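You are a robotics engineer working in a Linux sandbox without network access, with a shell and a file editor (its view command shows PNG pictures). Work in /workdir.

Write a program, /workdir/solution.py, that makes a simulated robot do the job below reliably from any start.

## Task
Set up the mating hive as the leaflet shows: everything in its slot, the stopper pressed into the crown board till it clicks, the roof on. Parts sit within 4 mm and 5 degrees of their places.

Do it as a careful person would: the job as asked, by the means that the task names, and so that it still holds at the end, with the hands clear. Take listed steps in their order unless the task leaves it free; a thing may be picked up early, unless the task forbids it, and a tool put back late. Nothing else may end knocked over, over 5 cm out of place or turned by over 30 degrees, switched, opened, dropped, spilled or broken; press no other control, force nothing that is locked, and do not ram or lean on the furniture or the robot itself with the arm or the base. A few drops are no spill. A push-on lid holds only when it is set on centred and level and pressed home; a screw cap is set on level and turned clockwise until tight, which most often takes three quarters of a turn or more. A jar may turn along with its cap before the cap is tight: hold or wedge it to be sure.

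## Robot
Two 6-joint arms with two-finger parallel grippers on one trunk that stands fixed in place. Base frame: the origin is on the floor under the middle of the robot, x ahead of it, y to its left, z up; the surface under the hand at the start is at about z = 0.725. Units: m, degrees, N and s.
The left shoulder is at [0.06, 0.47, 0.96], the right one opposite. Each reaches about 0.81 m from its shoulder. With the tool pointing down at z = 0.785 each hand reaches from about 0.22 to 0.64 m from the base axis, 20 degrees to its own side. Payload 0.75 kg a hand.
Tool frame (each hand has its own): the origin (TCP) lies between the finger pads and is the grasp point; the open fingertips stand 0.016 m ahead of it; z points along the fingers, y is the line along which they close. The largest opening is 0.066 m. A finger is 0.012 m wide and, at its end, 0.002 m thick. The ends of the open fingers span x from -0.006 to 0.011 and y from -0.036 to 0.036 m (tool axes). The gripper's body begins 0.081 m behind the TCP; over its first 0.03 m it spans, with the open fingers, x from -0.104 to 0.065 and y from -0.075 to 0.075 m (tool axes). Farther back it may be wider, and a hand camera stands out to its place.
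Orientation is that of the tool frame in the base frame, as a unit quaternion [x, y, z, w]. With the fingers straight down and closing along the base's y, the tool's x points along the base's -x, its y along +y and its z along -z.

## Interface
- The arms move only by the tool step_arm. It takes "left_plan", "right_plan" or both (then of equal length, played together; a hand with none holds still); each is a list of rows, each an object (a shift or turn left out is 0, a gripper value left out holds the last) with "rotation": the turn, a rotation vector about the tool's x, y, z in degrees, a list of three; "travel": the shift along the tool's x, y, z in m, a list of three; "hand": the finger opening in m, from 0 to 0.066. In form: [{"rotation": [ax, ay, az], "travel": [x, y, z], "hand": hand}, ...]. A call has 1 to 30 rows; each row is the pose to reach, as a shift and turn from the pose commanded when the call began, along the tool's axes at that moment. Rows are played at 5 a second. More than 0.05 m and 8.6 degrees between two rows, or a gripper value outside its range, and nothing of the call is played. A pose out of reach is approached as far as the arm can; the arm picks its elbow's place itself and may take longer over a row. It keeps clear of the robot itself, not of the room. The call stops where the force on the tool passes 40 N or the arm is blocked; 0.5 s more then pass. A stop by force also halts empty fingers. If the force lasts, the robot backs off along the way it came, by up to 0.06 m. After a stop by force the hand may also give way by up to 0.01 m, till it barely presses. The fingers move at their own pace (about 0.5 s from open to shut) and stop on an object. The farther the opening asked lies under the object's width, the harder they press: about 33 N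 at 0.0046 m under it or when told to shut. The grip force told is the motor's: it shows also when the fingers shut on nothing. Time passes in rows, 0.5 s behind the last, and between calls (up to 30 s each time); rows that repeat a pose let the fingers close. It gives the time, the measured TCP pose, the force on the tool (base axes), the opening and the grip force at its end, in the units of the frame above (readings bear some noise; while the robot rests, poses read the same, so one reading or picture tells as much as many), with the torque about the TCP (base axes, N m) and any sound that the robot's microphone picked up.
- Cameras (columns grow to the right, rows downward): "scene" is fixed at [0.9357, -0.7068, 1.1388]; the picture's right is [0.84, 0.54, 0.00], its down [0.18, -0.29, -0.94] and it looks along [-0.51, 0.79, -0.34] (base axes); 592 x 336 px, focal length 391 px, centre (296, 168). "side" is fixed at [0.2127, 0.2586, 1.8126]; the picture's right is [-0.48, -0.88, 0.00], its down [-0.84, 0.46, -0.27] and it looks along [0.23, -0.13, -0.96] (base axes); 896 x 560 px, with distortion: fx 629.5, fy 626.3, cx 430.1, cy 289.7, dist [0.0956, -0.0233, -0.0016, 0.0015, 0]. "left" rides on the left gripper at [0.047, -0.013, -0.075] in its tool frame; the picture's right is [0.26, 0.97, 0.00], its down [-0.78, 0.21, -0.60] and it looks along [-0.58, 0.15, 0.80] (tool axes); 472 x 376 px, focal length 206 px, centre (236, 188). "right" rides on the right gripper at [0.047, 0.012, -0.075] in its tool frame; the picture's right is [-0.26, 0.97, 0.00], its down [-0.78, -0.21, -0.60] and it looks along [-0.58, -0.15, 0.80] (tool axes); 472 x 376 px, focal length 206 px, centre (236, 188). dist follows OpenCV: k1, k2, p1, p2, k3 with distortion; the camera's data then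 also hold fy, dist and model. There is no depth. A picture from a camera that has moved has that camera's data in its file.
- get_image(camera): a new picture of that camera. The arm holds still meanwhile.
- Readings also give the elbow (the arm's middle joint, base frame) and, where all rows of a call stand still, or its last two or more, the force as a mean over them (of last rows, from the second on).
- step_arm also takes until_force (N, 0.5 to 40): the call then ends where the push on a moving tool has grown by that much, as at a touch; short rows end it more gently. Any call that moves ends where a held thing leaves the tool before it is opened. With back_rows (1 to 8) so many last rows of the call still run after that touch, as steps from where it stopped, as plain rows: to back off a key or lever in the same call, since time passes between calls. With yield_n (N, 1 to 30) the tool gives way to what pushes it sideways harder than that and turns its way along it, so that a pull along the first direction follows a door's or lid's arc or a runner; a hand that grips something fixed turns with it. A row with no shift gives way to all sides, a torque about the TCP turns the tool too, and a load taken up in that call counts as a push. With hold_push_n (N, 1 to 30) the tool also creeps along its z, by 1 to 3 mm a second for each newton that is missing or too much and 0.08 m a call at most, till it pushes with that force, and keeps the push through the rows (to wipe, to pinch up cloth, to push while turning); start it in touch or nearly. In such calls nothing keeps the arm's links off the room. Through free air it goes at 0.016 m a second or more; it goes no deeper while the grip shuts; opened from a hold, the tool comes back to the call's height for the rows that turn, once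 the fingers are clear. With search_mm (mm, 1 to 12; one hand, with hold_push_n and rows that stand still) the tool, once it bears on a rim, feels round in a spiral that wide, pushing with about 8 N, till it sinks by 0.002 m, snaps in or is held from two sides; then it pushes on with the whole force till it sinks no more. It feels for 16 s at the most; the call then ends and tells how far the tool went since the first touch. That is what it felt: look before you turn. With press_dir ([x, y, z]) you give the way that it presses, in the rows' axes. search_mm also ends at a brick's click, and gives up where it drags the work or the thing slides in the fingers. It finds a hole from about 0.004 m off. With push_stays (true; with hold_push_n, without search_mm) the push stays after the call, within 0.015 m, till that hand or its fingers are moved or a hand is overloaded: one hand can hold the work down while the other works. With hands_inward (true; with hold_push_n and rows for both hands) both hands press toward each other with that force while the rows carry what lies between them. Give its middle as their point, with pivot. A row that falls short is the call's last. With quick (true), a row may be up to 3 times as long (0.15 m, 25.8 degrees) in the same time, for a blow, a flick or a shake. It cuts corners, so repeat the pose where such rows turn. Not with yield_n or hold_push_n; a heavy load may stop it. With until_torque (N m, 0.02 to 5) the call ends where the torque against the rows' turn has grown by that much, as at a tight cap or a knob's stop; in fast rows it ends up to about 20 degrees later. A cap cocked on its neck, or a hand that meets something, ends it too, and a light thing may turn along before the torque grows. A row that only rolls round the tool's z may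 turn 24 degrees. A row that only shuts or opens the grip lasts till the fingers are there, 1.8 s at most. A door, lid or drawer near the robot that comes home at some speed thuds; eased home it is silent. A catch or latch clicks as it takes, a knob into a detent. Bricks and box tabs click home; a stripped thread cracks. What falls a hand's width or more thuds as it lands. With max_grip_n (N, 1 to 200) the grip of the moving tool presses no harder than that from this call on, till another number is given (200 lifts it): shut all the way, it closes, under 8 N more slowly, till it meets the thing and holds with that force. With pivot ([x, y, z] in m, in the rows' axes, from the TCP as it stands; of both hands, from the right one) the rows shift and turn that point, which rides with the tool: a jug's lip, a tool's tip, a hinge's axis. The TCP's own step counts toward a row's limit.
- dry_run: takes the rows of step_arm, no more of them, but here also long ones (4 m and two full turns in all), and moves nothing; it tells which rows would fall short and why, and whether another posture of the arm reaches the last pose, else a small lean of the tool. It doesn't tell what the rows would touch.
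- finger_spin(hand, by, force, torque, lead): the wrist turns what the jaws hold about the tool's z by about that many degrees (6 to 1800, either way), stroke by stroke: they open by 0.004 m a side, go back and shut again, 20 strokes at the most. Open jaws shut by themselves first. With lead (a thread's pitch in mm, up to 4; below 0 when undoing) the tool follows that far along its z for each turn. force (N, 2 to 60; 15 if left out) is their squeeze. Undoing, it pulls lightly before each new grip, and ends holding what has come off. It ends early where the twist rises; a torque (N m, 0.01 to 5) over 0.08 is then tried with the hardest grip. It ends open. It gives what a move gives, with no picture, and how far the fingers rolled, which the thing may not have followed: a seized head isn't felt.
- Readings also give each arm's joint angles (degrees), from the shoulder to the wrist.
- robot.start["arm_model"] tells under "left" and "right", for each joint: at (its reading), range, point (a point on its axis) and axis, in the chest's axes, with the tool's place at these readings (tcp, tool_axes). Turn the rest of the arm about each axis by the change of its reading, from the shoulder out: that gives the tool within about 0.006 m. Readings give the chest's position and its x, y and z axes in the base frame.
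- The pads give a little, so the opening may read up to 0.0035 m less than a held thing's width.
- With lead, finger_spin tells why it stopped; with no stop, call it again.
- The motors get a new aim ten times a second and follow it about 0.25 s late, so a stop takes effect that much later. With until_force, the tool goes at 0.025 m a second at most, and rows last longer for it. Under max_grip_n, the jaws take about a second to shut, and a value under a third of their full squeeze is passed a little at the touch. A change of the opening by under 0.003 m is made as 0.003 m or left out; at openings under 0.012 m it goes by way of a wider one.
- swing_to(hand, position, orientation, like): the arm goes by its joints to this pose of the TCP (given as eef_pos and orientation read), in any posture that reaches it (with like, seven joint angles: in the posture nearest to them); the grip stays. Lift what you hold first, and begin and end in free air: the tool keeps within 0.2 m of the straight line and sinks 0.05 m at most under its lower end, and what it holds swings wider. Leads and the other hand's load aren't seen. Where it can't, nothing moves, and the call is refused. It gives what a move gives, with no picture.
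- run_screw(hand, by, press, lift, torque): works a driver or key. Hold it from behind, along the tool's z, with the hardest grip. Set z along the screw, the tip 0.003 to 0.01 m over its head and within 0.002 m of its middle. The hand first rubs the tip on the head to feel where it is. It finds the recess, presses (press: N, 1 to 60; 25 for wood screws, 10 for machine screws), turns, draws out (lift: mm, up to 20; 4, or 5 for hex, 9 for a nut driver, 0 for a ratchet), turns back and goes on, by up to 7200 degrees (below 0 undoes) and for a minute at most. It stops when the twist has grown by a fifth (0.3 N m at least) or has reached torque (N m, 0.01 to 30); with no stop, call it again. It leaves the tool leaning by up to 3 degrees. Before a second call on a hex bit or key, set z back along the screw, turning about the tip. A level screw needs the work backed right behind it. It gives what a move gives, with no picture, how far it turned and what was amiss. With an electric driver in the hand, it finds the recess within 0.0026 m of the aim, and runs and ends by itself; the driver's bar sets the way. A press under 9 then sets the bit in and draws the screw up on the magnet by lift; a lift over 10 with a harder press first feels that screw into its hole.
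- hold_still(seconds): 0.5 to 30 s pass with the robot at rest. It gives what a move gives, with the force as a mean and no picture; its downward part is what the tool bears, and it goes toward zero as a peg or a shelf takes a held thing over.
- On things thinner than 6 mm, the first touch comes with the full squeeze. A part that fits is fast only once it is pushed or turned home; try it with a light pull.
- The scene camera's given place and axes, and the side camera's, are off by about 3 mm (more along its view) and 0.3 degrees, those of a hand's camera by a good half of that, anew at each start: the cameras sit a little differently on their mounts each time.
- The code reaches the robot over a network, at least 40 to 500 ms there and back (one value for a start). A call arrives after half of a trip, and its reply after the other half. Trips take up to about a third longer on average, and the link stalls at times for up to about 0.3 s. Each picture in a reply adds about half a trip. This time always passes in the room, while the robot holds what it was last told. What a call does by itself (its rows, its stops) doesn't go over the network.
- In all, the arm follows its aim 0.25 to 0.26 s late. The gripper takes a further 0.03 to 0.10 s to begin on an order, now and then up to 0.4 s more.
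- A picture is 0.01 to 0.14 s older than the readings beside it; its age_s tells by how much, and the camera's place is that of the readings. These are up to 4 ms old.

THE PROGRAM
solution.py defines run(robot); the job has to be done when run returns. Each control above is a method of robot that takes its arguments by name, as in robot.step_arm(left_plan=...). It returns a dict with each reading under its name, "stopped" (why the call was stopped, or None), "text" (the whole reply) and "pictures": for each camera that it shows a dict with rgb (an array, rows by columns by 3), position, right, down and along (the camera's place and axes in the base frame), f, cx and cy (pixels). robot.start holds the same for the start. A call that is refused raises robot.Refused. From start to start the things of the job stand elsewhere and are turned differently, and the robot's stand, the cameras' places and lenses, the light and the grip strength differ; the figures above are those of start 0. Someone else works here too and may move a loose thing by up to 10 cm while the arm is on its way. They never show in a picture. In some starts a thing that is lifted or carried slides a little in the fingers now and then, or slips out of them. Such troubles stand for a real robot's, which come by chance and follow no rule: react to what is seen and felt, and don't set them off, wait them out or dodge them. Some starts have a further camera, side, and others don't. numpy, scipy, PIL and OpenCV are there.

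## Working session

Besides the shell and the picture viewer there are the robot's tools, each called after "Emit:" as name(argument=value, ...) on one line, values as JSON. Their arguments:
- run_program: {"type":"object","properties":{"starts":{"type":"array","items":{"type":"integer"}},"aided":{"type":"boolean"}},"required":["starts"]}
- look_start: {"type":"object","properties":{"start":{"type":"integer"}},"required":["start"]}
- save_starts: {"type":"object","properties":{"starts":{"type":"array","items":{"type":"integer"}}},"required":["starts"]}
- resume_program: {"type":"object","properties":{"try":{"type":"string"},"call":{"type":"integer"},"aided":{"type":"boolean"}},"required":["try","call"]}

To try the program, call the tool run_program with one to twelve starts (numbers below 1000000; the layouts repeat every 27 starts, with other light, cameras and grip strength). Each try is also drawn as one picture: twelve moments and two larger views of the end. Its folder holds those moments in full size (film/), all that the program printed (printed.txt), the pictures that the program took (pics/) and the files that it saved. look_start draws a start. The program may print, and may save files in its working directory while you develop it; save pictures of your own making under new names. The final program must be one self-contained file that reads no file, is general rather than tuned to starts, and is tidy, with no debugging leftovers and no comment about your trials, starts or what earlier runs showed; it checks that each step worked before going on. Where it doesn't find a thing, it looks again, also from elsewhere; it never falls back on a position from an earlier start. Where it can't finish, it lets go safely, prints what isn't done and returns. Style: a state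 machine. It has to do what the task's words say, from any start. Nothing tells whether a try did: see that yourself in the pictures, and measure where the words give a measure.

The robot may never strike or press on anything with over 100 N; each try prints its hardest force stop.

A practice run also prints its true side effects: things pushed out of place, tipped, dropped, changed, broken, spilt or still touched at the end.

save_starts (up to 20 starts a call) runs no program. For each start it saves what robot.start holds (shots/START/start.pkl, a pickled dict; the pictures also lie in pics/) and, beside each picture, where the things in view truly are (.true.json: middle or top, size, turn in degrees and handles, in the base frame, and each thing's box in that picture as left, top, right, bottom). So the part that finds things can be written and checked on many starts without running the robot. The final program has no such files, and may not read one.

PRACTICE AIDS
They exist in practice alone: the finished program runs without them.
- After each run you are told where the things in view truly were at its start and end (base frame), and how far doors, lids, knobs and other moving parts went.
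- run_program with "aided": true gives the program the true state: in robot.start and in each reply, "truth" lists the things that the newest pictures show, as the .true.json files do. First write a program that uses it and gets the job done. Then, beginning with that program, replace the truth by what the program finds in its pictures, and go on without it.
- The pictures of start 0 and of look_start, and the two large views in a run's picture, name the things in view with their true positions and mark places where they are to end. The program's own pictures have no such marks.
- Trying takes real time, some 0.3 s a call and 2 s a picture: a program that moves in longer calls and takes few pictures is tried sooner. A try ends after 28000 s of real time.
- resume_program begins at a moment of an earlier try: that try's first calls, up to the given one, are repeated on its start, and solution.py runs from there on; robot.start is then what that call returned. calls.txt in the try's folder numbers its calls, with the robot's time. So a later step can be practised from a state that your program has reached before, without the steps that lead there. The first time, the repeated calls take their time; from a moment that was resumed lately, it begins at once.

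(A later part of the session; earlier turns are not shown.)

```bash
cd /workdir/dev; cat src/g_plan.py
```

```text
# ------------------------------------------------------------------ planning

Plan = namedtuple("Plan", "cost arm grip push", defaults=(None, None))
Push = namedtuple("Push", "heading weight ready first last")
RISE = 100
ANYTHING = Boxes.of([(0, 1000, -700, 700, 700, 870)])
BOUNDS = Boxes.of([(800, 1000, -1000, 1000, 700, 1050), *both((740, 1000, 360, 1000, 700, 1060), 1),
                   *both((-300, 1000, 670, 1000, 0, 2000), 1)])


def strain(arm, poses, limit=4):
    """A cost for coming near the arm's limits at any of the poses along the third axis from the end."""
    least = leeway(arm.shoulder, poses).min(-1)
    return np.where(least < limit, np.inf, (np.maximum(20 - least, 0) / 10) ** 2)


def squeeze(gaps):
    """A cost for narrow gaps."""
    return np.where(gaps < 0.8 * MM, np.inf, (np.maximum(0.007 - gaps, 0) / 0.004) ** 2)


def between(a, b, degrees=4.0):
    """Joint angles from just after a to b."""
    n = int(np.abs(b - a).max() / degrees) + 1
    return a + (b - a) * np.linspace(0, 1, n + 1)[1:, None]


def sliding(A, B):
    """Poses on the table from just after A to B."""
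    angle, way = step_between(A, B)[5], (B - A)[:3, 3]
    n = int(max(abs(angle) / 0.05, np.linalg.norm(way) / 0.008)) + 1
    shares = np.arange(1, n + 1)[:, None] / n
    return list(step_poses(np.c_[A[:3, 3] + shares * way, (math.atan2(A[1, 0], A[0, 0]) + shares * angle) * Z]))


class Planner:
    def __init__(self, arms, hive, things, rng):
        self.arms, self.hive, self.things, self.rng = arms, hive, things, rng
        self.searching, self.ground = True, FIELD
        self.shunned, self.laid, self.tried, self.blocked = Counter(), Counter(), [], []

    def other(self, arm):
        return self.arms[arm is self.arms[0]]

    def room(self, *without, table=True):
        """The boxes of the furniture and of all known things but those that ride on the given ones."""
        room = TRUNK + BOUNDS + TABLE_TOP if table else TRUNK + BOUNDS
        if self.searching:
            room += ANYTHING
        for thing in self.things:
            if thing.known and not any(thing.rides_on(w) for w in without):
                room += thing.boxes()
        return room

    def route(self, arm, goal):
        """Joint angles that lead to the goal clear of everything, or None."""
        room, hand = self.room(arm) + self.other(arm).boxes(), arm.hand()

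        def measure(path):
            frames = links(arm.shoulder, path)
            return np.minimum(hand.gaps(frames[:, 6], room), FOREARM_BOX.gaps(frames[:, 2], room)), frames[:, 6]

        end_gaps, ends = measure(np.array([arm.q, goal]))
        if end_gaps[1] < 0.002:
            return None

        def free(a, b):
            gaps, poses = measure(between(a, b, 1.5))
            away = np.linalg.norm(poses[:, None, :3, 3] - ends[:, :3, 3], axis=2)
            return np.all(gaps >= np.minimum((end_gaps - 0.003 + 8 * margin * away).min(1), margin))

        vias = np.array([pose(unit((arm.shoulder - T[:3, 3]) * (1, 1, 0)) * inward + Z * up) @ T
                         for T in ends for up in (0.05, 0.11, 0.18) for inward in (0, 0.07)])
        nodes = np.vstack([arm.q, goal, arm.home, joints_for(arm.shoulder, vias)[leeway(arm.shoulder, vias) > 0]])
        for margin in (0.03, 0.03, 0.02, 0.012):
            chain = shortest_chain(nodes, free)
            if chain:
                return [nodes[k] for k in chain]
            more = nodes[self.rng.integers(len(nodes), size=60)] + self.rng.normal(size=(60, 6)) * (15, 12, 15, 20, 15, 30)
            more = np.clip(more, JOINT_LOW, JOINT_HIGH)
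            nodes = np.vstack([nodes, more[measure(more)[0] > 0.035][:15]])
        return None

    def lookouts(self, arm, focus, room, distances, tilts, more=()):
        """Tool poses in free air from which the camera looks at a point."""
        ways = np.array([rz(a) @ ry(tilt) @ DOWN for a in range(0, 360, 15) for tilt in tilts])
        offsets = np.array([shift(z=-d) @ rz(roll) @ rx(-20) for d in distances for roll in range(0, 360, 45)])
        tools = (pose(focus) @ ways[:, None] @ offsets @ inv(arm.camera.T)).reshape(-1, 4, 4)
        for place in self.blocked:
            tools = tools[np.linalg.norm(tools[:, :3, 3] - place, axis=1) > 0.12]
        tools = np.array([*more, *self.rng.permutation(tools[leeway(arm.shoulder, tools) > 8])[:500]]).reshape(-1, 4, 4)
        forearms = links(arm.shoulder, joints_for(arm.shoulder, tools))[:, 2]
        return tools[np.minimum(gripper(WIDE).gaps(tools, room), FOREARM_BOX.gaps(forearms, room)) > 0.035][:200]

    def fresh_view(self, focus, pictures):
        """An empty hand and its pose for looking at a point from near, and from elsewhere than in the pictures."""
        options = []
        for arm in (arm for arm in self.arms if not arm.load):
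            room = self.room() + self.other(arm).boxes() if self.other(arm).load else self.room()
            for tool in self.lookouts(arm, focus, room, (250, 300, 360, 440), (10, 20, 30, 40)):
                eye = (tool @ arm.camera.T)[:3, 3]
                apart = min([0.16] + [np.linalg.norm(eye - p.camera.world[:3, 3]) for p in pictures])
                hidden = room.hide(eye[None], focus + CORNERS[1::2] * (0.04, 0.04, 0.01)).mean()
                effort = np.abs(joints_for(arm.shoulder, tool) - arm.q).max() / 4000
                options.append((np.linalg.norm(eye - focus) / 2 - apart + hidden / 4 + effort, arm, tool))
        return min(options, key=lambda option: option[0])[1:] if options else (None, None)

    def viewpoint(self, arm, targets, focus, room):
        """The tool pose from which the camera best measures the targets, given as (shape, pose)."""
        tools = self.lookouts(arm, focus, room, (160, 210, 270, 350), (12, 27, 42, 57), [arm.T])
        if not len(tools):
            return None
        q = joints_for(arm.shoulder, tools)
        cost = 0.15 * (np.abs(q - arm.q).max(1) > 1) + 0.002 * np.abs(q - arm.q).max(1)
        for shape, T in targets:
            near = np.argsort(np.linalg.norm(apply(T, shape.points) - focus, axis=1) * self.rng.uniform(0.3, 1, len(shape.points)))
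            some = self.rng.permutation(near[:max(70, len(near) // 2)])[:70]
            points, along = apply(T, shape.points[some]), shape.ways[some] @ T[:3, :3].T
            cost += [self.vagueness(arm, tool, points, along, focus, room) for tool in tools]
        return tools[np.argmin(cost)]

    @staticmethod
    def vagueness(arm, tool, points, along, focus, room):
        """The logarithm of the error left after seeing these edge points from a tool pose."""
        camera = tool @ arm.camera.T
        local, eye = apply(inv(camera), points), camera[:3, 3]
        seen = (np.abs(local[:, :2]) < local[:, 2:] * (1.05, 0.82)).all(1)
        seen &= ~room.hide(eye[None], points) & ~OPEN_FINGERS.hide(arm.camera.T[None, :3, 3], apply(inv(tool), points))
        ray = points[seen] - eye
        normal = np.cross(unit(ray), along[seen]) / np.linalg.norm(ray, axis=1, keepdims=True)
        J = np.c_[normal, np.cross(points[seen] - focus, normal) / 0.06]
        return 0.5 * math.log(np.trace(np.linalg.inv(J.T @ J + 0.5 * np.eye(6))))

    def pick_costs(self, thing, grips, rise=RISE):
        """For each arm and grip, the cost of taking the thing from where it is."""
        if isinstance(thing.parent, Arm):
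            return np.where([[arm.load is thing and g is arm.load_grip for g in grips] for arm in self.arms], 0, np.inf)
        poses = thing.world @ np.array([g.T for g in grips])
        way = np.stack([poses, poses @ shift(z=-BACK_OFF), shift(z=rise) @ poses], 1)
        cost = np.array([strain(arm, way) for arm in self.arms]) + [g.cost for g in grips]
        for tool in self.tried:
            apart = inv(tool) @ poses
            cost += 1.5 * (apart[:, 1, 1] * apart[:, 2, 2]) ** 30 * (np.linalg.norm(apart[:, :3, 3], axis=1) < 0.025)
        within = np.flatnonzero(np.isfinite(cost).any(0))
        room = sum((t.boxes() for t in self.things if t.parent is thing), self.room(thing))
        if len(within):
            cost[:, within] += squeeze(grip_gaps([grips[k] for k in within], thing.world, room))
        return cost

    def place_costs(self, part, hives, room=None):
        """For each hive pose, arm, goal and grip, the cost of seating the part."""
        final = np.flatnonzero([g.final for g in part.grips])
        grips = [part.grips[k] for k in final]
        poses = np.array(part.goals)[:, None] @ np.array([g.T for g in grips])
        way = hives[:, None, None, None] @ np.stack([poses, poses @ shift(z=-BACK_OFF), part.stops[0] @ poses], 2)
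        room = HIVE.solid if room is None else HIVE.solid + room.moved(inv(hives[0]))
        cost = np.array([squeeze(grip_gaps(grips, goal, room, True) + 0.002) for goal in part.goals])
        out = np.full((len(hives), 2, len(part.goals), len(part.grips)), np.inf, np.float32)
        out[..., final] = np.stack([strain(arm, way) + cost for arm in self.arms], 1)
        return out

    def plan(self, part):
        """The cheapest way to get a part seated: directly, by the other hand, after laying it down anew, or after a push."""
        pick = self.pick_costs(part, part.grips)
        place = self.place_costs(part, self.hive.world[None], self.room(part, self.hive))[0].min(1)
        cost = pick + np.minimum(place, detours(part, place.min(1))[:, None] + 3 * self.laid[part])
        for k in np.argsort(pick + [4 * g.final for g in part.grips], axis=None)[:16]:
            a, g = np.unravel_index(k, pick.shape)
            if pick[a, g] + HANDOVER_COST + place[1 - a].min() < cost.min():
                passing = self.handover(self.arms[a], part, part.grips[g], place[1 - a], 4 * MM)
                cost[a, g] = min(cost[a, g], pick[a, g] + HANDOVER_COST + passing[0])
        a, g = np.unravel_index(cost.argmin(), cost.shape)
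        plans = [Plan(cost[a, g], self.arms[a], part.grips[g])]
        least = PUSH_COST + place.min() + self.shunned[part]
        if is_pushable(part) and cost[a, g] > least + 2 and (pick.min() > 2 or not part.stands):
            pushing = self.pushes(part)[0]
            plans.append(pushing._replace(cost=least + pushing.cost))
        return min(plans, key=lambda plan: plan.cost)

    def distance(self, thing):
        return min(np.linalg.norm((thing.centre() - arm.shoulder)[:2]) for arm in self.arms)

    def pushes(self, part):
        """Plans, the best first, for pushing a light part with the fingertips to where it is easier to take."""
        room, around, others = self.room(), self.room(part), self.room(part, table=False)
        start, hand, plans = part.T, gripper(0), [Plan(np.inf, None)]
        grips = [g for g, gap in zip(part.grips, grip_gaps(part.grips, laid_down(part), TABLE_TOP)) if gap > MM]
        farthest = max(self.distance(part) - 0.01, 0.66)
        for heading, length in product(range(0, 360, 15), (0.03, 0.06, 0.09)) if grips else ():
            way = rz(heading)[:3, 0]
            shifts = np.array([pose(way * d) for d in np.linspace(0, length, 5)])
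            gaps = part.shape.solid.gaps(shifts @ start, others, 0.05)
            if gaps[1:].min() < min(gaps[0], 0.012) or not self.on_table(part.shape, shifts[-1:] @ start, 0.02)[0]:
                continue
            part.T = shifts[-1] @ laid_down(part)
            next_push = 8 + 40 * max(self.distance(part) - 0.5, 0) if self.distance(part) < farthest else np.inf
            cost = min(self.pick_costs(part, grips[::len(grips) // 100 + 1]).min(), next_push)
            cost += 30 * (0.05 - gaps[-1]) + 10 * length + self.shunned[heading]
            part.T, best = start, Plan(plans[0].cost + 4, None)
            for (tip, lead, weight, extra), arm in product(touches(part, way), self.arms):
                tools = pose(tip) @ LEANS[:, None]
                poses = np.concatenate([pose(lead) @ tools @ shift(z=-BACK_OFF), pose(lead) @ tools, shifts @ tools], 1)
                costs = cost + extra + strain(arm, poses) / 2 + 1 + LEANS[:, 2, 2]
                k = np.argsort(costs)[:min(60, (costs < best.cost).sum())]
                if len(k):
                    ahead, behind = hand.gaps(poses[k, :2], room, 0.008), hand.gaps(poses[k, 2:], around, 0.008)
                    clear = np.hstack([ahead.reshape(len(k), -1), behind.reshape(len(k), -1)]).min(1)
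                    costs = costs[k] + squeeze(clear + 0.002 * (clear > 0.002))
                    if costs.min() < best.cost:
                        best = Plan(costs.min(), arm, push=Push(heading, weight, *poses[k[costs.argmin()], (1, 2, -1)]))
            if best.push:
                plans = sorted(plans + [best], key=lambda plan: plan.cost)
        return plans

    def handover(self, giver, part, held, place, gap=2 * MM):
        """The cost, the other hand's grip and the part's pose for passing a held part on."""
        cost = place + [g.cost for g in part.grips]
        for g in np.argsort(cost)[:min(40, np.isfinite(cost).sum())]:
            if both_fit(held, part.grips[g], gap):
                meeting = self.meeting(giver, held.T, part.grips[g].T)
                if meeting is not None:
                    return cost[g], part.grips[g], meeting
        return np.inf, None, None

    def goal_for(self, arm, part, width):
        """The goal at which the arm can seat the part as it holds it now, or None."""
        grip, room = Grip(inv(part.T), width, WIDE, 0, True), self.room(part, self.hive).moved(inv(self.hive.world)) + HIVE.solid
        tools = np.array(part.goals) @ grip.T
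        way = self.hive.world @ np.stack([tools, tools @ shift(z=-BACK_OFF), part.stops[0] @ tools], 1)
        cost = strain(arm, way, -1) + [squeeze(grip_gaps([grip], goal, room, True)[0] + 0.005) for goal in part.goals]
        return part.goals[cost.argmin()] if np.isfinite(cost.min()) else None

    def aside(self, arm, part, rest):
        """A free spot to lay the held part on, a given way up, from which it is cheap to take it again, or None."""
        held, room, hand = part.T, self.room(part), gripper(min(arm.width + 2 * RELEASE, WIDE))
        foot, tips = apply(rest, part.shape.hull)[:, 2].min(), hand.moved(rest @ inv(held)).corners()[..., 2].min()
        rest = pose(-Z * np.clip(tips, foot - 0.012, foot)) @ rest
        spots = step_poses(self.rng.uniform((0.3, -0.52, TABLE, 0, 0, -math.pi), (0.58, 0.52, TABLE, 0, 0, math.pi), (2500, 6))) @ rest
        spots = spots[self.on_table(part.shape, spots, 0.01)]
        tools = spots @ inv(held)
        cost = strain(arm, np.stack([tools, tools @ shift(z=-BACK_OFF), shift(z=60) @ tools], 1))
        spots, tools, cost = (x[np.isfinite(cost)] for x in (spots, tools, cost))
        cost += squeeze(hand.gaps(tools, room, 0.008) + 0.002)
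        gaps = part.shape.solid.gaps(spots, self.room(part, table=False), 0.09)
        cost += np.where(gaps < 0.02, np.inf, (0.09 - gaps) * 30)
        options, count = [], min(60, np.isfinite(cost).sum())
        for k in {*np.argsort(cost)[:count:4], *np.argsort(cost + 60 * np.abs(spots[:, 1, 3]))[:count:6]}:
            part.parent, part.T = None, spots[k]
            options.append((cost[k] + self.plan(part).cost, k))
        part.parent, part.T = arm, held
        return spots[min(options)[1]] if options else None

    def meeting(self, giver, held, taken):
        """A pose of a part in the air at which both arms reach their grips on it, or None."""
        taker, room = self.other(giver), self.room(giver)
        poses = step_poses(np.pad(np.random.default_rng(0).uniform((0.3, -0.06, 0.93), (0.46, 0.06, 1.08), (3000, 3)), ((0, 0), (0, 3))))
        poses[:, :3, :3] = Rotation.random(3000, random_state=0).as_matrix()
        back = np.array([EYE, shift(z=-2 * BACK_OFF)])
        least = np.min([leeway(arm.shoulder, poses[:, None] @ T @ back) for arm, T in ((giver, held), (taker, taken))], (0, 2))
        for k in np.argsort(-least)[:min(20, (least > 10).sum())]:
            one, two = (arm.boxes(joints_for(arm.shoulder, poses[k] @ T)) for arm, T in ((giver, held), (taker, taken)))
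            elbows = Boxes(one.poses[-2:], one.halves[-2:]), Boxes(two.poses[-2:], two.halves[-2:])
            if min(one.gaps(EYE, room + elbows[1]), two.gaps(EYE, room + elbows[0])) > 0.035:
                return poses[k]
        return None

    def on_table(self, shape, poses, overhang):
        """Whether the shape, at each pose, keeps to the part of the table that the things were found on."""
        corners = apply(poses, shape.hull)[..., :2]
        return np.all((corners > self.ground[0] - overhang) & (corners < self.ground[1] + overhang), (1, 2))

    def drag(self, goal, vias):
        """The cheapest way to slide the hive to a pose: cost, arm, grip and the hive's poses."""
        hive, room = self.hive, self.room(self.hive)
        start, poses, others = hive.world, np.array([g.T for g in hive.grips]), self.room(self.hive, table=False)
        ends = self.pick_costs(hive, hive.grips, 0) + squeeze(grip_gaps(hive.grips, goal, room))
        ends += [strain(arm, goal @ poses[:, None] @ shift(z=-2 * BACK_OFF)[None]) + (np.inf if arm.load else 0) for arm in self.arms]
        options = []
        for via in (start, *vias) if np.isfinite(ends.min()) else ():
            way = np.array([*sliding(start, via), *sliding(via, goal)])
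            if len(options) < 12 and is_free(way, others):
                cost = ends + [strain(arm, way @ poses[:, None]) for arm in self.arms] + len(way) / 25
                options += [(cost[a, g], a, g, way) for a, g in zip(*np.nonzero(np.isfinite(cost)))]
        for cost, a, g, way in sorted(options, key=lambda option: option[0]):
            arm, grip = self.arms[a], hive.grips[g]
            steady = np.abs(np.diff(joints_for(arm.shoulder, way @ grip.T), axis=0)).max() < 45
            if steady and gripper(grip.width).gaps(way @ grip.T, room).min() > 0.008:
                return cost, arm, grip, way
        return np.inf, None, None, None

    def effort(self, parts, bound=np.inf):
        """The cost of seating the parts in turn, with the hive where it is thought to be."""
        total = 0
        for part in parts:
            total += min(self.plan(part).cost, 5 * HOPELESS if part is parts[0] else HOPELESS)
            part.known = False
            if total > bound:
                break
        for part in parts:
            part.known = True
        return total

    def station(self, parts):
        """A better place for the hive to take the parts, as drag gives it, or None."""
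        hive, start, room = self.hive, self.hive.T, self.room(self.hive, table=False)
        least, choice = self.effort(parts) - MOVING_COST + HOPELESS * is_cramped(start)[0], None
        spots = step_poses(self.rng.uniform((0.28, -0.25, TABLE, 0, 0, -math.pi), (0.55, 0.25, TABLE, 0, 0, math.pi), (12000, 6)))
        spots = spots[self.on_table(HIVE, spots, 0.03) & ~is_cramped(spots, 0.017)]
        spots = spots[HIVE_BLOCK.gaps(spots, room, 0.02) > 0.014][:900]
        vias = [T for T in sorted(spots, key=lambda T: len(sliding(start, T)))[:200:4] if is_free(sliding(start, T), room)]
        guess = np.linalg.norm(spots[:, :3, 3] - start[:3, 3], axis=1) * 4
        hive.known = False
        for part in parts:
            cap = 5 * HOPELESS if part is parts[0] else HOPELESS
            if part.shape is not STOPPER:
                guess += np.minimum(self.rough_costs(part, spots, part is parts[0]), cap)
            part.known = False
        for thing in (hive, *parts):
            thing.known = True
        tried = []
        for k in np.argsort(guess):
            if guess[k] > least or len(tried) >= (14 if least < 5 * HOPELESS else 40):
                break
            if any(np.abs(apply(spots[k], HIVE.hull) - apply(T, HIVE.hull)).max() < 0.025 for T in tried):
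                continue
            drag = self.drag(spots[k], vias)
            if drag[0] < least:
                tried.append(spots[k])
                hive.T = spots[k]
                cost = drag[0] + self.effort(parts, least - drag[0])
                hive.T = start
                if cost < least:
                    least, choice = cost, drag
        return choice

    def rough_costs(self, part, spots, thorough):
        """A quick guess at the cost of a part for each of many poses of the hive."""
        pick = self.pick_costs(part, part.grips)
        final = np.flatnonzero([g.final for g in part.grips])
        place = self.place_costs(part, spots).min(2)
        taken = np.tile(pick.min(1), (len(spots), 1))
        for a, costs in enumerate(pick if thorough else ()):
            taken[:, a] = np.inf
            for g in np.argsort(costs)[:40:4]:
                hand = gripper(part.grips[g].opening).moved(part.world @ part.grips[g].T)
                taken[:, a] = np.minimum(taken[:, a], costs[g] + squeeze(HIVE_BLOCK.gaps(spots, hand, 0.01)))
        direct = (pick[:, final] + place[:, :, final]).min((1, 2))
        passed = (taken + place.min(2)[:, ::-1]).min(1) + HANDOVER_COST
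        laid, pushed = (taken + detours(part, place.min(2))).min(1), np.inf
        for cost, _, _, push in self.pushes(part)[:-1][:20] if thorough and is_pushable(part) and pick.min() > 2 else ():
            swept = part.boxes().moved(push.last @ inv(push.first))
            for T in (push.ready @ shift(z=-BACK_OFF), push.ready, push.last):
                swept += gripper(0).moved(T)
            pushed = np.minimum(pushed, PUSH_COST + cost + squeeze(HIVE_BLOCK.gaps(spots, swept, 0.01)))
        return np.min([direct, passed, laid, pushed + place.min((1, 2))], 0)


HANDOVER_COST, PUSH_COST, ASIDE_COST, MOVING_COST, HOPELESS = 6, 16, 13, 3, 14
LEANS = np.array([rz(a) @ ry(tilt) @ DOWN @ rz(roll) @ inv(TIP) for tilt in (0, 15, 30, 40, 46, 51)
                  for a in range(0, 360, 15 if tilt else 360) for roll in range(0, 360, 30)])
LEANS = LEANS[gripper(0).gaps(pose(Z * (TABLE + 0.006)) @ LEANS, TABLE_TOP) > 0.002]
HIVE_BLOCK = Boxes.of([(-119, 119, -66, 66, 0, 118), (PORCH - 36, PORCH + 36, -88, -66, 0, 44)])
OPEN_FINGERS = Boxes(gripper(WIDE).poses[:-len(PALM.poses)], gripper(WIDE).halves[:-len(PALM.poses)])


def detours(part, place):
    """Each arm's cost of laying the part down and having it seated from there, given each arm's cost of seating it.
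    The slide comes to lie on its knob, so that the arm that takes it up has to pass it on."""
    same = 2 * HOPELESS if part.shape is SLIDE else 0
    return np.minimum(place + same, place[..., ::-1]) + (ASIDE_COST if part.stands else np.inf)


def is_free(way, room):
    """Whether the hive keeps clear along a way, or at least comes no nearer to things than it is."""
    gaps = HIVE_BLOCK.gaps(np.array(way), room, 0.01)
    return gaps.min() > min(0.008, max(gaps[0] - 0.001, 0.002))


def is_cramped(hives, margin=0.01):
    """Whether the roof would come too near the robot, for each pose of the hive."""
    return ROOF.solid.gaps(hives, TRUNK, 0.02) < margin


def is_pushable(part):
    """Whether a part lies low on the table, so that a push won't tip it over."""
    return part.parent is None and apply(part.T, part.shape.hull)[:, 2].max() < TABLE + 0.065 and part.shape not in (CROWN, ROOF)


def touches(part, way):
    """Where the fingertips can move a part a given way, from behind or by bearing on its top:
    the point, the shift from there to where they come down, the force to bear with and a cost."""
    hull, centre = apply(part.T, part.shape.hull), part.centre()
    rear = centre - way * ((centre - hull) @ way).max()
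    for height in (0.006, 0.016):
        if hull[:, 2].max() > TABLE + height - 0.003:
            yield np.r_[rear[:2], TABLE + height], -0.014 * way, 0, 100 * (height - 0.006)
    depth, _, normal = cast([part], centre + Z / 10, -Z[None])
    if normal[0] @ unit(Z - 0.5 * way) > 0.82 and depth[0] < 1 and np.abs(laid_down(part) - part.T).max() < 0.12:
        yield centre + Z * (0.1 - depth[0]), 0.009 * Z, 5, 1.5


def laid_down(thing):
    """The nearest pose in which a thing rests on the table."""
    rest = max(thing.rests, key=lambda R: R[2, :3] @ thing.world[2, :3])
    flat = thing.world[:3, :3] @ rest[:3, :3].T
    T = rz(math.degrees(math.atan2(flat[1, 0] - flat[0, 1], flat[0, 0] + flat[1, 1]))) @ rest
    T[:3, 3] = thing.centre() - apply(T, thing.shape.middle)
    T[2, 3] += TABLE - apply(T, thing.shape.hull)[:, 2].min()
    return T


def at_rest(thing, others):
    """The thing's pose; laid down if it is nearly so, and has nothing else to rest on."""
    flat = laid_down(thing)
    gaps = thing.shape.solid.gaps(np.array([thing.T, flat]), sum((other.boxes() for other in others), TRUNK))
    return flat if angle_between(flat, thing.T) < 15 and gaps.min() > 0.004 else thing.T


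def both_fit(one, two, gap):
    """Whether one hand can come into its grip, and the other leave its own, with a gap between them."""
    return all(grip_gaps([a], EYE, gripper(b.width).moved(b.T))[0] > gap for a, b in ((one, two), (two, one)))


def shortest_chain(nodes, free):
    """The shortest way from the first node to the second along free edges, which are tried lazily."""
    length = np.linalg.norm((nodes[:, None] - nodes) * (1, 1, 1, 0.4, 0.5, 0.2), axis=2) + 5
    tried = set()
    while True:
        cost, before = dijkstra(length, indices=0, return_predecessors=True)
        if np.isinf(cost[1]):
            return None
        chain = [1]
        while chain[0]:
            chain.insert(0, before[chain[0]])
        for a, b in zip(chain, chain[1:]):
            if (a, b) not in tried and not free(nodes[a], nodes[b]):
                length[a, b] = length[b, a] = np.inf
                break
            tried.add((a, b))
        else:
            return chain
```

```bash
cd /workdir/dev; cat src/h_job.py
```

```text
# ------------------------------------------------------------------ the job

# Tool poses for looking the table over with the left hand: x, y, z, turn and tilt.
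SURVEY = [(0.44, 0.2, 1.06, -20, 0), (0.32, 0.17, 1.06, -65, 0), (0.29, 0.27, 1.07, 15, 0),
          (0.36, 0.42, 1.06, -80, 0), (0.54, 0.42, 1.05, -100, 12)]
SECOND_SURVEY = [(0.36, 0.08, 1.0, -120, 0), (0.58, 0.2, 1.04, -45, -15), (0.5, 0.48, 1.0, 20, 0), (0.3, 0.5, 1.0, 60, 0)]
PATIENCE = 110


class Job:
    """The state machine. Each state is a method that returns the next state."""

    def __init__(self, robot):
        self.robot, self.belief, self.rng = robot, Belief(), np.random.default_rng(0)
        self.arms = [Arm(side, robot, self.belief, self.call) for side in ("left", "right")]
        self.hive, self.parts = make_hive(), make_parts()
        self.slide, excluder, feeder, *frames, self.crown, self.stopper, self.roof = self.parts
        self.rack = Thing("frame holder", RACK, HALF_TURN)
        for part, x in zip((*frames, excluder), (*RACK_SLOTS, RACK_END_SLOT)):
            part.parent, part.T = self.rack, shift(x, 0, 12)
        self.large = [self.hive, self.roof, Thing("leaflet", LEAFLET, rests=(rx(-28),)), self.rack, self.crown, feeder]
        self.holder = Thing("slide holder", HOLDER, (EYE, rz(90)))
        self.things = [*self.large, self.holder, self.slide, self.stopper, excluder, *frames]
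        for thing in self.things:
            self.belief.reset(thing, thing.doubt())
        self.planner = Planner(self.arms, self.hive, self.things, self.rng)
        self.part = self.arm = self.plan = self.drag = self.passing = self.goal = self.eyes = self.fit = None
        self.stations, self.jams, self.refusals = 0, 0, Counter()

    def run(self):
        state, steps = self.survey, Counter()
        while state:
            steps[self.part] += 1
            patient = steps[self.part] < PATIENCE
            try:
                state = state() if patient else self.finish()
            except (Trouble, self.robot.Refused, ValueError) as trouble:
                print("Trouble:", trouble)
                state = self.recover if patient else None

    def call(self, name, **arguments):
        reply = getattr(self.robot, name)(**arguments)
        if name != "get_image":
            for arm in self.arms:
                arm.sense(reply)
        for sound in re.findall("snap|click|pop", str(reply.get("heard"))) if self.part is self.stopper else ():
            self.stopper.placed = sound != "pop"
        return reply

    # -------------------------------------------------------------- seeing

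    def known(self):
        return [t for t in self.things if t.known]

    def family(self, thing):
        return [t for t in self.things if t.rides_on(thing)]

    def forget(self, things):
        for thing in things:
            for member in self.family(thing):
                member.known = False

    def photo(self, arm):
        return arm.picture(self.planner.other(arm))

    def match(self, pictures, things):
        """Refines the belief by the pictures. Returns those things that don't show where they should.
        It allows for the things having slid and, where both hands look, for the arms being misjudged."""
        before, results = self.belief.save(), []
        for size, degrees, penalty in ((0, 0, 0), (3, 0.3, 2.5), (1, 1.5, 5))[:1 + len(pictures)]:
            for thing in things:
                self.belief.loosen(thing, thing.doubt(size))
            for arm in self.arms:
                self.belief.loosen(arm, np.eye(6) * math.radians(degrees))
            fit = Fit(self.belief, pictures, things, self.known(), tries=2)
            results.append((fit.merit - penalty, fit, self.belief.save()))
            self.belief.restore(before)
        _, self.fit, after = max(results, key=lambda result: result[0])
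        lost = [t for t in things if self.fit.due[t] > 12 and self.fit.share[t] < t.least_share()]
        rest = [t for t in things if not any(t.rides_on(other) for other in lost)]
        if not lost:
            self.belief.restore(after)
            self.fit.keep()
            return []
        lost = [t for t in lost if self.fit.due[t] > 60 or any(p.shows(p.project(t.centre()), 15) for p in pictures)]
        return lost + (self.match(pictures, rest) if rest else [])

    def observe(self, arms, things):
        """Looks at the things with the arms' cameras; they have to be about where they are thought to be."""
        pictures = [self.photo(arm) for arm in arms]
        lost = self.match(pictures, things)
        if things == [self.slide] and self.turn_over(self.slide, pictures):
            raise Trouble("the entrance slide is another way up than it seemed")
        self.forget(lost)
        if lost:
            raise Trouble("not where it was: " + ", ".join(t.name for t in lost))
        if self.hive in things and self.turn_hive(pictures):
            raise Trouble("the hive stands the other way round than it seemed")

    def turn_hive(self, pictures):
        """As turn_over, for the hive while it is empty: then little but its porch tells which way round it stands."""
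        return self.hive.known and not self.hive.parent and len(self.family(self.hive)) == 1 and self.turn_over(self.hive, pictures)

    def turn_over(self, thing, pictures):
        """Changes the belief to another turn of much the same outline, if that fits clearly better."""
        before, results = self.belief.save(), []
        for k, turn in enumerate(thing.turns):
            thing.T = thing.T @ turn
            self.belief.loosen(thing, thing.doubt(2))
            fit = Fit(self.belief, pictures, [thing], self.known(), tries=2)
            if not k or fit.share[thing] > 0.4:
                results.append((fit.merit - 6.5 * (k > 0), k, self.belief.save()))
            self.belief.restore(before)
        _, k, after = max(results, key=lambda result: result[0])
        if k:
            self.belief.restore(after)
        return k > 0

    def glance(self, arm):
        """Takes a picture, and checks by it whatever stands on the table."""
        picture, things = self.photo(arm), [t for t in self.known() if t.parent in (None, self.rack)]
        if things:
            self.forget(self.match([picture], things))
        return picture

    def spot(self, thing, pictures, guessing=False):
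        """Searches the pictures for a thing, together with what rides on it. Guessing, it keeps a likely place if it finds none."""
        family = self.family(thing)
        others = [t for t in self.known() if t not in family]
        hull = outermost(np.vstack([apply(inv(thing.world) @ t.world, t.shape.hull) for t in family]))
        if thing.tumbles and len(pictures) > 1:
            hunt = Rummage(pictures, thing.shape, others, self.planner.ground, self.rng)
            guesses = hunt.best(thing.rests, count=3) + hunt.best(thing.rests, True, 2) + (hunt.fallen(thing.world) if thing.seen else [])
        else:
            hunt = Hunt(pictures, hull, set().union(*(t.shape.materials for t in family)), others, self.rng)
            guesses = hunt.best(thing.rests[:1])
        guesses += [thing.world] * thing.seen
        if len(pictures) == 1:
            guesses = [T for T in guesses if np.linalg.norm((T - pictures[0].camera.world)[:2, 3]) < 0.33]
        before, results = self.belief.save(), []
        options = [(None, guess @ T) for guess in guesses for T in (thing.turns if thing.tumbles or thing not in self.parts else [EYE])]
        if thing.tumbles and self.hive.known and thing in self.parts[:-3] and len(pictures) > 1:
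            options.append((self.hive, thing.goals[0]))
        for thing.parent, thing.T in options:
            self.belief.reset(thing, thing.doubt(1.5 if thing.parent else 6 if len(pictures) == 1 else 4))
            fit = Fit(self.belief, best_views(pictures, apply(thing.world, hull)), family, others + family, tries=1, reach=12)
            due = sum(fit.due.values())
            least_due, least_share = 60 if len(pictures) == 1 else 25, max(0.55 - 0.05 * len(pictures), 0.33)
            share, fill = sum(fit.share[t] * fit.due[t] for t in family) / (due + 1), hunt.fill(thing.T)
            if thing.parent and due > 50 and share > 0.33:
                results.append((fit.merit + 12, fit, self.belief.save()))
            elif due > least_due and share > least_share and fill > (0.7 if len(pictures) == 1 else 0.55):
                sunk = -thing.shape.solid.gaps(thing.world, sum((t.boxes() for t in others), TABLE_TOP))[0] if thing.tumbles else 0
                results.append((fit.merit - max(sunk / MM - 4, 0), fit, self.belief.save()))
            self.belief.restore(before)
        if results:
            _, self.fit, after = max(results, key=lambda result: result[0])
            self.belief.restore(after)
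            self.fit.keep()
            thing.T = at_rest(thing, others) if thing.tumbles and not thing.parent else thing.T
            for member in family:
                member.known = member.seen = True
                if member.parent is self.rack and self.fit.due[member] > 60 and self.fit.share[member] < SEEN:
                    member.parent, member.T, member.known = None, member.world, False
        elif guesses and guessing and not thing.known:
            likeliest = guesses[hunt.score(np.array(guesses)).argmax()]
            if hunt.fill(likeliest) > 0.45:
                thing.parent, thing.T, thing.seen = None, likeliest, True
        return bool(results)

    def look_round(self, views):
        """Looks from each view with each empty hand, and finds what is not known yet."""
        pictures = []
        for arm in self.arms:
            if arm.load:
                continue
            arm.open()
            for x, y, z, turned, tilt in views:
                if self.go(arm, pose((x, y * arm.mirror, z)) @ rz(turned * arm.mirror) @ ry(tilt) @ DOWN, must=False):
                    pictures.append(self.glance(arm))
                    for thing in self.large:
                        if not thing.known:
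                            self.spot(thing, pictures[-1:])
            self.park(arm)
        for thing in sorted(self.things, key=lambda t: t.tumbles):
            if is_sought(thing) or thing is self.hive and not self.stations:
                self.spot(thing, pictures, guessing=thing is not self.holder)
        self.turn_hive(pictures)

    def look_for(self, thing):
        """Looks from several sides at the place where a thing was last."""
        focus, pictures = thing.centre(), []
        below = cast(self.known(), focus + Z, unit(CORNERS * (0.035, 0.035, 0.4) - Z))[0].min()
        focus[2] = np.clip(focus[2] + 1.02 - below, TABLE + 0.04, max(focus[2], TABLE + 0.04))
        for _ in range(5):
            arm, tool = self.planner.fresh_view(focus, pictures)
            if arm is None:
                break
            arm.open()
            self.make_way(arm, [tool])
            if self.go(arm, tool, must=False):
                pictures.append(self.glance(arm))
                for lost in (*sorted(self.things, key=lambda t: t.tumbles), self.holder) if len(pictures) > 1 else ():
                    if is_sought(lost) and (self.is_near(lost, thing) or not lost.seen):
                        self.spot(lost, pictures)
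                if thing.known:
                    return
                thing.tumbles |= len(pictures) > 1 and thing in self.parts and self.planner.ground is not FIELD
        thing.known = thing.placed = thing.placed or thing not in (self.hive, *self.parts)

    def look_closer(self):
        for thing in self.things:
            if is_sought(thing) and thing.seen:
                self.look_for(thing)

    # -------------------------------------------------------------- moving

    def go(self, arm, T, must=True):
        """Takes the tool to a pose through free air."""
        other, goal = self.planner.other(arm), joints_for(arm.shoulder, T)
        chain = self.planner.route(arm, goal) if leeway(arm.shoulder, T) > -2 else None
        if chain is None and leeway(arm.shoulder, T) > -2 and np.abs(other.q - other.home).max() > 8 and not other.load:
            self.park(other)
            chain = self.planner.route(arm, goal)
        if chain is None and must:
            raise Trouble(f"no free way for the {arm.name} arm")
        if chain is not None:
            self.planner.blocked.append(T[:3, 3])
            arm.travel(chain)
            self.planner.blocked.pop()
        return chain is not None

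    def slip_to(self, arm, T):
        """Takes the tool to a nearby pose along a straight line, if that is free."""
        poses = arm.T @ step_poses(np.linspace(0, 1, 10)[:, None] * step_between(arm.T, T))
        gaps = arm.hand().gaps(poses, self.planner.room(arm) + self.planner.other(arm).boxes(), 0.008)
        free = arm.miss(T) < 0.12 and angle_between(arm.T, T) < 20 and gaps.min() >= max(gaps[-1] - MM, 2 * MM)
        if free:
            arm.glide(T, pace=0.016)
        return free

    def park(self, arm):
        chain = self.planner.route(arm, arm.home) if np.abs(arm.q - arm.home).max() > 8 else None
        if chain:
            arm.travel(chain)

    def make_way(self, arm, tools):
        """Parks the other arm if it stands near any of the poses that this tool will take."""
        other = self.planner.other(arm)
        busy = [arm.boxes(q) for q in joints_for(arm.shoulder, np.array(tools))]
        if other.boxes().gaps(EYE, sum(busy[1:], busy[0]), 0.07)[0] < 0.06:
            self.park(other)

    def rise(self, arm):
        """Lifts the tool till it is well clear of everything: straight up, or as nearly so as the arm reaches."""
        inward, ways = unit((arm.shoulder - arm.T[:3, 3]) * (1, 1, 0)), []
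        for slope in (0, 0.15, 0.3, 0.6):
            poses = np.array([pose((Z + slope * inward) * h * MM) @ arm.T for h in range(0, 150, 10)])
            ways.append(poses[np.cumprod(leeway(arm.shoulder, poses) > min(2, leeway(arm.shoulder, arm.T) - 1)) > 0])
        poses = max(ways, key=lambda way: min(len(way), 9))
        gaps = arm.hand().gaps(poses, self.planner.room(arm), 0.033)
        k = (gaps == 0.033).argmax() if gaps.max() == 0.033 else (gaps + np.arange(len(gaps)) * 0.002).argmax()
        if k > 2:
            arm.glide(poses[2], pace=0.006)
        if k:
            arm.glide(poses[k])

    def lower(self, arm, T, points, within=1.2 * MM):
        """Moves the tool to a pose by short steps. False if something holds it up."""
        start, step = arm.T, step_between(arm.T, T)
        count = int(np.linalg.norm(step[:3]) / 0.022) + 1
        for k in range(count):
            goal, bias = start @ step_pose(step * (k + 1) / count), arm.bias.copy()
            for _ in range(3):
                arm.glide(goal, pace=0.008)
                short = (arm.T - goal)[:3, 3] @ unit((start - T)[:3, 3])
                if arm.miss(goal, points) < (within if k == count - 1 else max(within, 2 * MM)) and short < 2 * MM:
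< truncated lines 280-347 >
...if parent else 3 * RELEASE), WIDE))
        self.belief.reset(thing, thing.doubt(1.5))
        arm.glide(arm.T @ shift(z=-BACK_OFF), pace=0.008)
        self.rise(arm)

    def put_down(self, arm):
        """Stands the held part on a free spot of the table or, failing that, lays it there as it hangs."""
        part = arm.load
        spot = self.planner.aside(arm, part, part.rests[0])
        if spot is None:
            spot = self.planner.aside(arm, part, pose(R=part.world[:3, :3]))
        if spot is None:
            raise Trouble(f"no place to lay the {part.name}")
        tool = spot @ inv(part.T)
        self.go(arm, shift(z=40) @ tool)
        arm.settle(shift(z=8) @ tool, 2 * MM)
        arm.glide(shift(z=-2) @ tool, pace=0.004, learn=0)
        self.let_go(arm, None)

    # -------------------------------------------------------------- the states

    def survey(self):
        for views in (SURVEY, SECOND_SURVEY):
            if not all(t.known for t in (self.things if self.planner.ground is FIELD else (self.hive, *self.parts))):
                vague = [] if self.slide.known else [self.slide]
                self.look_round(views)
                self.forget(vague)
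                self.look_closer()
        missing = [t.name for t in (self.hive, *self.parts) if not t.known]
        if missing:
            raise Trouble("not found: " + ", ".join(missing))
        self.planner.searching = False
        if self.planner.ground is FIELD:
            corners = np.vstack([apply(t.world, t.shape.hull)[:, :2] for t in self.known()])
            self.planner.ground = np.array([corners.min(0), corners.max(0)])
        return self.choose

    def choose(self):
        """Plans for the next part, and has the hive moved first where that helps. Once full of frames, it can't be."""
        left = [p for p in self.parts if not p.placed]
        if not left:
            return self.finish
        self.part = left[0]
        if self.part.parent in (None, self.hive) and self.part is not self.stopper and self.is_seated(self.part):
            return self.confirm
        self.plan = self.planner.plan(self.part)
        later = [self.planner.plan(p) for p in (self.crown, self.stopper, self.roof) if self.part.shape is FRAME]
        awkward = any(plan.cost > 11 for plan in (self.plan, *later)) or is_cramped(self.hive.world)[0]
        if not self.stations or awkward and self.stations < 12:
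            self.stations += 1
            self.drag = self.planner.station(left)
            if not self.drag and self.part is self.slide and self.plan.cost > 2 * HOPELESS:
                self.drag = self.planner.station([self.part])
            if self.drag:
                return self.station
        if isinstance(self.part.parent, Arm):
            return self.decide
        if np.isinf(self.plan.cost):
            self.forget([self.part])
            self.refusals[self.part] += 1
            if self.part is self.slide and self.refusals[self.part] == 4:
                print("The entrance slide has to wait till there is room")
                self.parts.insert(self.parts.index(self.crown) - 1, self.parts.pop(0))
            raise Trouble(f"no way to take the {self.part.name}")
        return self.push if self.plan.push else self.pick

    def station(self):
        """Slides the hive by a wall to where the arms reach its slots."""
        (_, arm, grip, way), hive = self.drag, self.hive
        print("Sliding the hive within reach")
        self.make_way(arm, way[::4] @ grip.T)
        self.take(arm, hive, grip)
        for stretch in np.array_split(way, math.ceil(len(way) / 12)):
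            arm.follow(joints_for(arm.shoulder, stretch @ grip.T))
            self.belief.loosen(hive, hive.doubt(2))
            self.observe([arm], [hive])
        self.let_go(arm, None)
        self.inspect(arm, [hive])
        return self.choose

    def inspect(self, arm, things):
        """Looks at things from a good viewpoint."""
        arm.open()
        view = self.planner.viewpoint(arm, [(t.shape, t.world) for t in things], things[0].centre(),
                                      self.planner.room() + self.planner.other(arm).boxes())
        if view is not None:
            self.go(arm, view, must=False)
        self.observe([arm], things)

    def push(self):
        """Pushes the part along the table with the shut fingers; then it has to be found again."""
        arm, part, push = self.plan.arm, self.part, self.plan.push
        print("Pushing the", part.name, "to where it is easier to take")
        self.planner.shunned[push.heading] += 1
        self.planner.shunned[part] = max(self.planner.shunned[part], 0) + 1
        self.close_in(arm, part, Grip(inv(part.world) @ push.ready, 0, 0, 0, False))
        first, last = (T @ inv(push.ready) @ arm.T for T in (push.first, push.last))
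        part.T, part.known, part.tumbles = last @ inv(first) @ part.T, False, True
        for T in (first, last):
            arm.glide(T, pace=0.005, learn=0, push=push.weight)
        arm.glide(shift(z=15) @ arm.T @ shift(z=-BACK_OFF), learn=0)
        return self.recover

    def pick(self):
        print("Taking the", self.part.name)
        self.planner.tried.append(self.part.world @ self.plan.grip.T)
        self.planner.shunned[self.part] -= 2
        self.jams = 0
        self.take(self.plan.arm, self.part, self.plan.grip)
        self.rise(self.plan.arm)
        return self.decide

    def decide(self):
        """Chooses, by how the part lies in the fingers, between seating it, passing it on and laying it down."""
        part = self.part
        arm = self.arm = part.parent
        self.belief.loosen(part, part.doubt())
        self.observe([arm], [part])
        self.goal = self.planner.goal_for(arm, part, arm.width)
        if self.jams > 1 and part.stands:
            return self.set_aside
        if self.goal is not None:
            return self.seat
        arm.load_grip = Grip(inv(part.T), arm.width, min(arm.width + 0.012, WIDE), np.inf, True)
        part.grips.append(arm.load_grip)
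        place = self.planner.place_costs(part, self.hive.world[None], self.planner.room(part, self.hive))[0].min(1)
        mine, theirs = place if arm is self.arms[0] else place[::-1]
        there_and_back = np.where([g.final or part.stands for g in part.grips], np.inf, mine.min())
        for costs in (theirs, there_and_back):
            self.passing = self.planner.handover(arm, part, arm.load_grip, costs)
            if np.isfinite(self.passing[0]):
                return self.hand_over
        if not part.stands:
            raise Trouble(f"the place of the {part.name} is out of reach")
        return self.set_aside

    def hand_over(self):
        print("Passing it to the other hand")
        giver, (_, grip, meeting) = self.arm, self.passing
        self.make_way(giver, [meeting @ inv(self.part.T)])
        self.go(giver, meeting @ inv(self.part.T))
        self.take(self.planner.other(giver), self.part, grip)
        return self.decide

    def set_aside(self):
        print("Laying it where it is easier to take")
        self.put_down(self.arm)
        self.planner.laid[self.part] += 1
        if self.jams > 1:
            self.forget([self.part])
            return self.recover
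        self.inspect(self.arm, [self.part])
        return self.choose

    def watch(self, tools):
        """Sets the free hand where its camera sees the part go in. Returns the arms that look."""
        arm, part, other = self.arm, self.part, self.planner.other(self.arm)
        room = self.planner.room(part)
        for T in tools:
            room += arm.boxes(joints_for(arm.shoulder, T))
        gate = self.hive.world @ part.stops[1] @ self.goal
        room += part.shape.solid.moved(gate) + part.shape.solid.moved(self.hive.world @ part.stops[0] @ self.goal)
        other.open()
        for more in (TRUNK, arm.boxes(), arm.boxes()):
            view = self.planner.viewpoint(other, [(part.shape, gate), (HIVE, self.hive.world)], apply(gate, part.shape.middle), room + more)
            if view is not None and (other.miss(view) < MM or self.go(other, view, must=False)):
                return [arm, other]
        self.park(other)
        return [arm]

    def site(self, part):
        """The hive's pose, shifted for the stopper by as much as the crown board is off its middle."""
        return self.hive.world @ pose(self.crown.T[:3, 3] * (1, 1, 0) * (part is self.stopper))

    def seat(self):
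        """Lines the part up by sight at each stop, and lowers it to its goal."""
        arm, part, hive = self.arm, self.part, self.hive
        points = apply(part.T, part.shape.hull)

        def tool(stop):
            return self.site(part) @ stop @ self.goal @ inv(part.T)

        if (arm.T - hive.world)[1, 3] * arm.mirror < -0.05:
            self.go(arm, tool(part.stops[0]), must=False)
        self.eyes = self.watch([tool(stop) for stop in (part.stops[0], part.stops[1], EYE)])
        self.go(arm, tool(part.stops[0]))
        k, hitches, looks = 0, 0, 0
        while True:
            self.belief.loosen(hive, hive.doubt(0.2))
            if part is self.stopper and k:
                self.observe(self.eyes, [hive, self.crown])
            else:
                self.belief.loosen(part, part.doubt(0.15 * len(self.eyes)))
                self.observe(self.eyes, [part, hive] + [self.crown] * (part is self.stopper))
            at, goal = inv(self.site(part)) @ part.world, part.stops[k] @ self.goal
            looks += 1
            if k > 1 and part.off(at, goal)[:, 2].max() > (part.proud if k == len(part.stops) - 1 else 2.4) * MM:
                hitches += 1
                if hitches > 5:
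                    self.jams += 1
                    raise Trouble(f"the {part.name} does not go in")
                k, looks = 0 if part is self.stopper else k - 1, 0
                self.belief.loosen(part, part.doubt(0.5))
                arm.glide(tool(part.stops[k]), learn=0)
                arm.settle(tool(part.stops[k]), 0.7 * MM, points)
                continue
            if k == len(part.stops) - 1:
                return self.leave
            off = np.abs(apply(at, part.shape.hull) - apply(goal, part.shape.hull))[:, :2].max()
            arm.settle(tool(part.stops[k]), (2.5 if k == 0 else 0.8) * MM, points)
            if off < (6 if k == 0 else 1.8) * MM or looks > 3:
                k, looks = k + 1, 0
                self.lower(arm, tool(part.stops[k]), points)

    def leave(self):
        """Lets the part go and sees that it stays in its place. The stopper is pushed home first."""
        arm, part = self.arm, self.part
        if part is self.stopper:
            self.push_home(arm.T)
            arm.grip(0.04)
        self.let_go(arm, self.hive)
        arm.open()
        self.observe(self.eyes, [part, self.hive] + [self.crown] * (part is self.stopper))
        if not part.placed and not self.is_seated(part):
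            raise Trouble(f"the {part.name} is not in its place")
        if part is self.stopper and not part.placed:
            return self.press
        self.tick_off(part)
        return self.choose

    def confirm(self):
        """Looks closely at a part that has slipped from the fingers into its place."""
        part = self.part
        print("The", part.name, "seems to have dropped into its place")
        part.parent, part.T = self.hive, inv(self.hive.world) @ part.world
        self.belief.reset(part, part.doubt(2))
        for arm in self.arms:
            self.inspect(arm, [part, self.hive])
            self.park(arm)
        if self.is_seated(part):
            self.tick_off(part)
        return self.choose

    def is_seated(self, part):
        at = inv(self.site(part)) @ part.world
        off = part.off(at, part.stops[-1] @ part.nearest_goal(at))
        centred = np.all(np.abs(off.mean(0)[:2]) < (4 * MM, 4 * MM if part is self.slide else 9 * MM))
        return centred and off[:, 2].max() < 4.5 * MM and np.abs(off).max() < 12 * MM

    def tick_off(self, part):
        """Takes a seated part as being just at its goal; but the stopper needs the crown board's own pose."""
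        part.T, part.placed = part.T if part is self.crown else part.nearest_goal(part.T), True

    def push_home(self, T):
        """Bears down on the stopper, harder and harder, till it clicks. Some push stays, so as not to draw it out again."""
        for push in (8, 14, 19, 23, 26):
            if not self.stopper.placed:
                self.arm.bear_down(T, push)
        self.arm.bear_down(self.arm.T, 9)

    def press(self):
        """Pushes on the stopper's top with both fingertips."""
        arm = self.arm
        home = pose(apply(self.site(self.stopper) @ self.goal, Z * STOPPER.high[2]), arm.T[:3, :3]) @ inv(TIP)
        arm.grip(0.013)
        arm.settle(shift(z=12) @ home, 1.5 * MM)
        arm.glide(shift(z=4) @ home, pace=0.004, learn=0)
        self.push_home(home)
        arm.glide(shift(z=BACK_OFF) @ home, learn=0)
        if not self.stopper.placed:
            raise Trouble("the stopper did not click")
        return self.choose

    def recover(self):
        """Gets the hands clear and finds again what is not where it was."""
        for arm in self.arms:
            if arm.has_lost_load():
                thing, arm.load, arm.mass = arm.load, None, 0
                thing.parent, thing.T, thing.known = None, thing.world, False
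            elif arm.load and not arm.load.known:
                self.belief.loosen(arm.load, arm.load.doubt(4))
                for member in self.family(arm.load):
                    member.known = True
        if self.hive.parent:
            self.let_go(self.hive.parent, None)
        for arm in self.arms:
            self.rise(arm)
        self.planner.searching = not all(t.known for t in self.things if t.seen)
        self.look_closer()
        return self.survey

    def finish(self):
        """Tells what is left, lays down what is held and gets the hands clear."""
        left = [part.name for part in self.parts if not part.placed]
        print("Not done: " + ", ".join(left) if left else "The hive is set up")
        for arm in self.arms:
            if arm.load is self.hive:
                self.let_go(arm, None)
            elif arm.load and not arm.has_lost_load():
                self.put_down(arm)
            self.rise(arm)
            self.park(arm)


def best_views(pictures, corners):
    """The three pictures that show most of the corners, from nearest."""
    return sorted(pictures, key=lambda p: -p.shows(p.project(corners)).mean() / np.linalg.norm(p.camera.world[:3, 3] - corners.mean(0)))[:3]


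def is_sought(thing):
    """Whether a thing has to be searched for by itself, and not with what it rides on."""
    return not thing.known and (thing.parent is None or isinstance(thing.parent, Thing) and thing.parent.known)


def run(robot):
    Job(robot).run()
```

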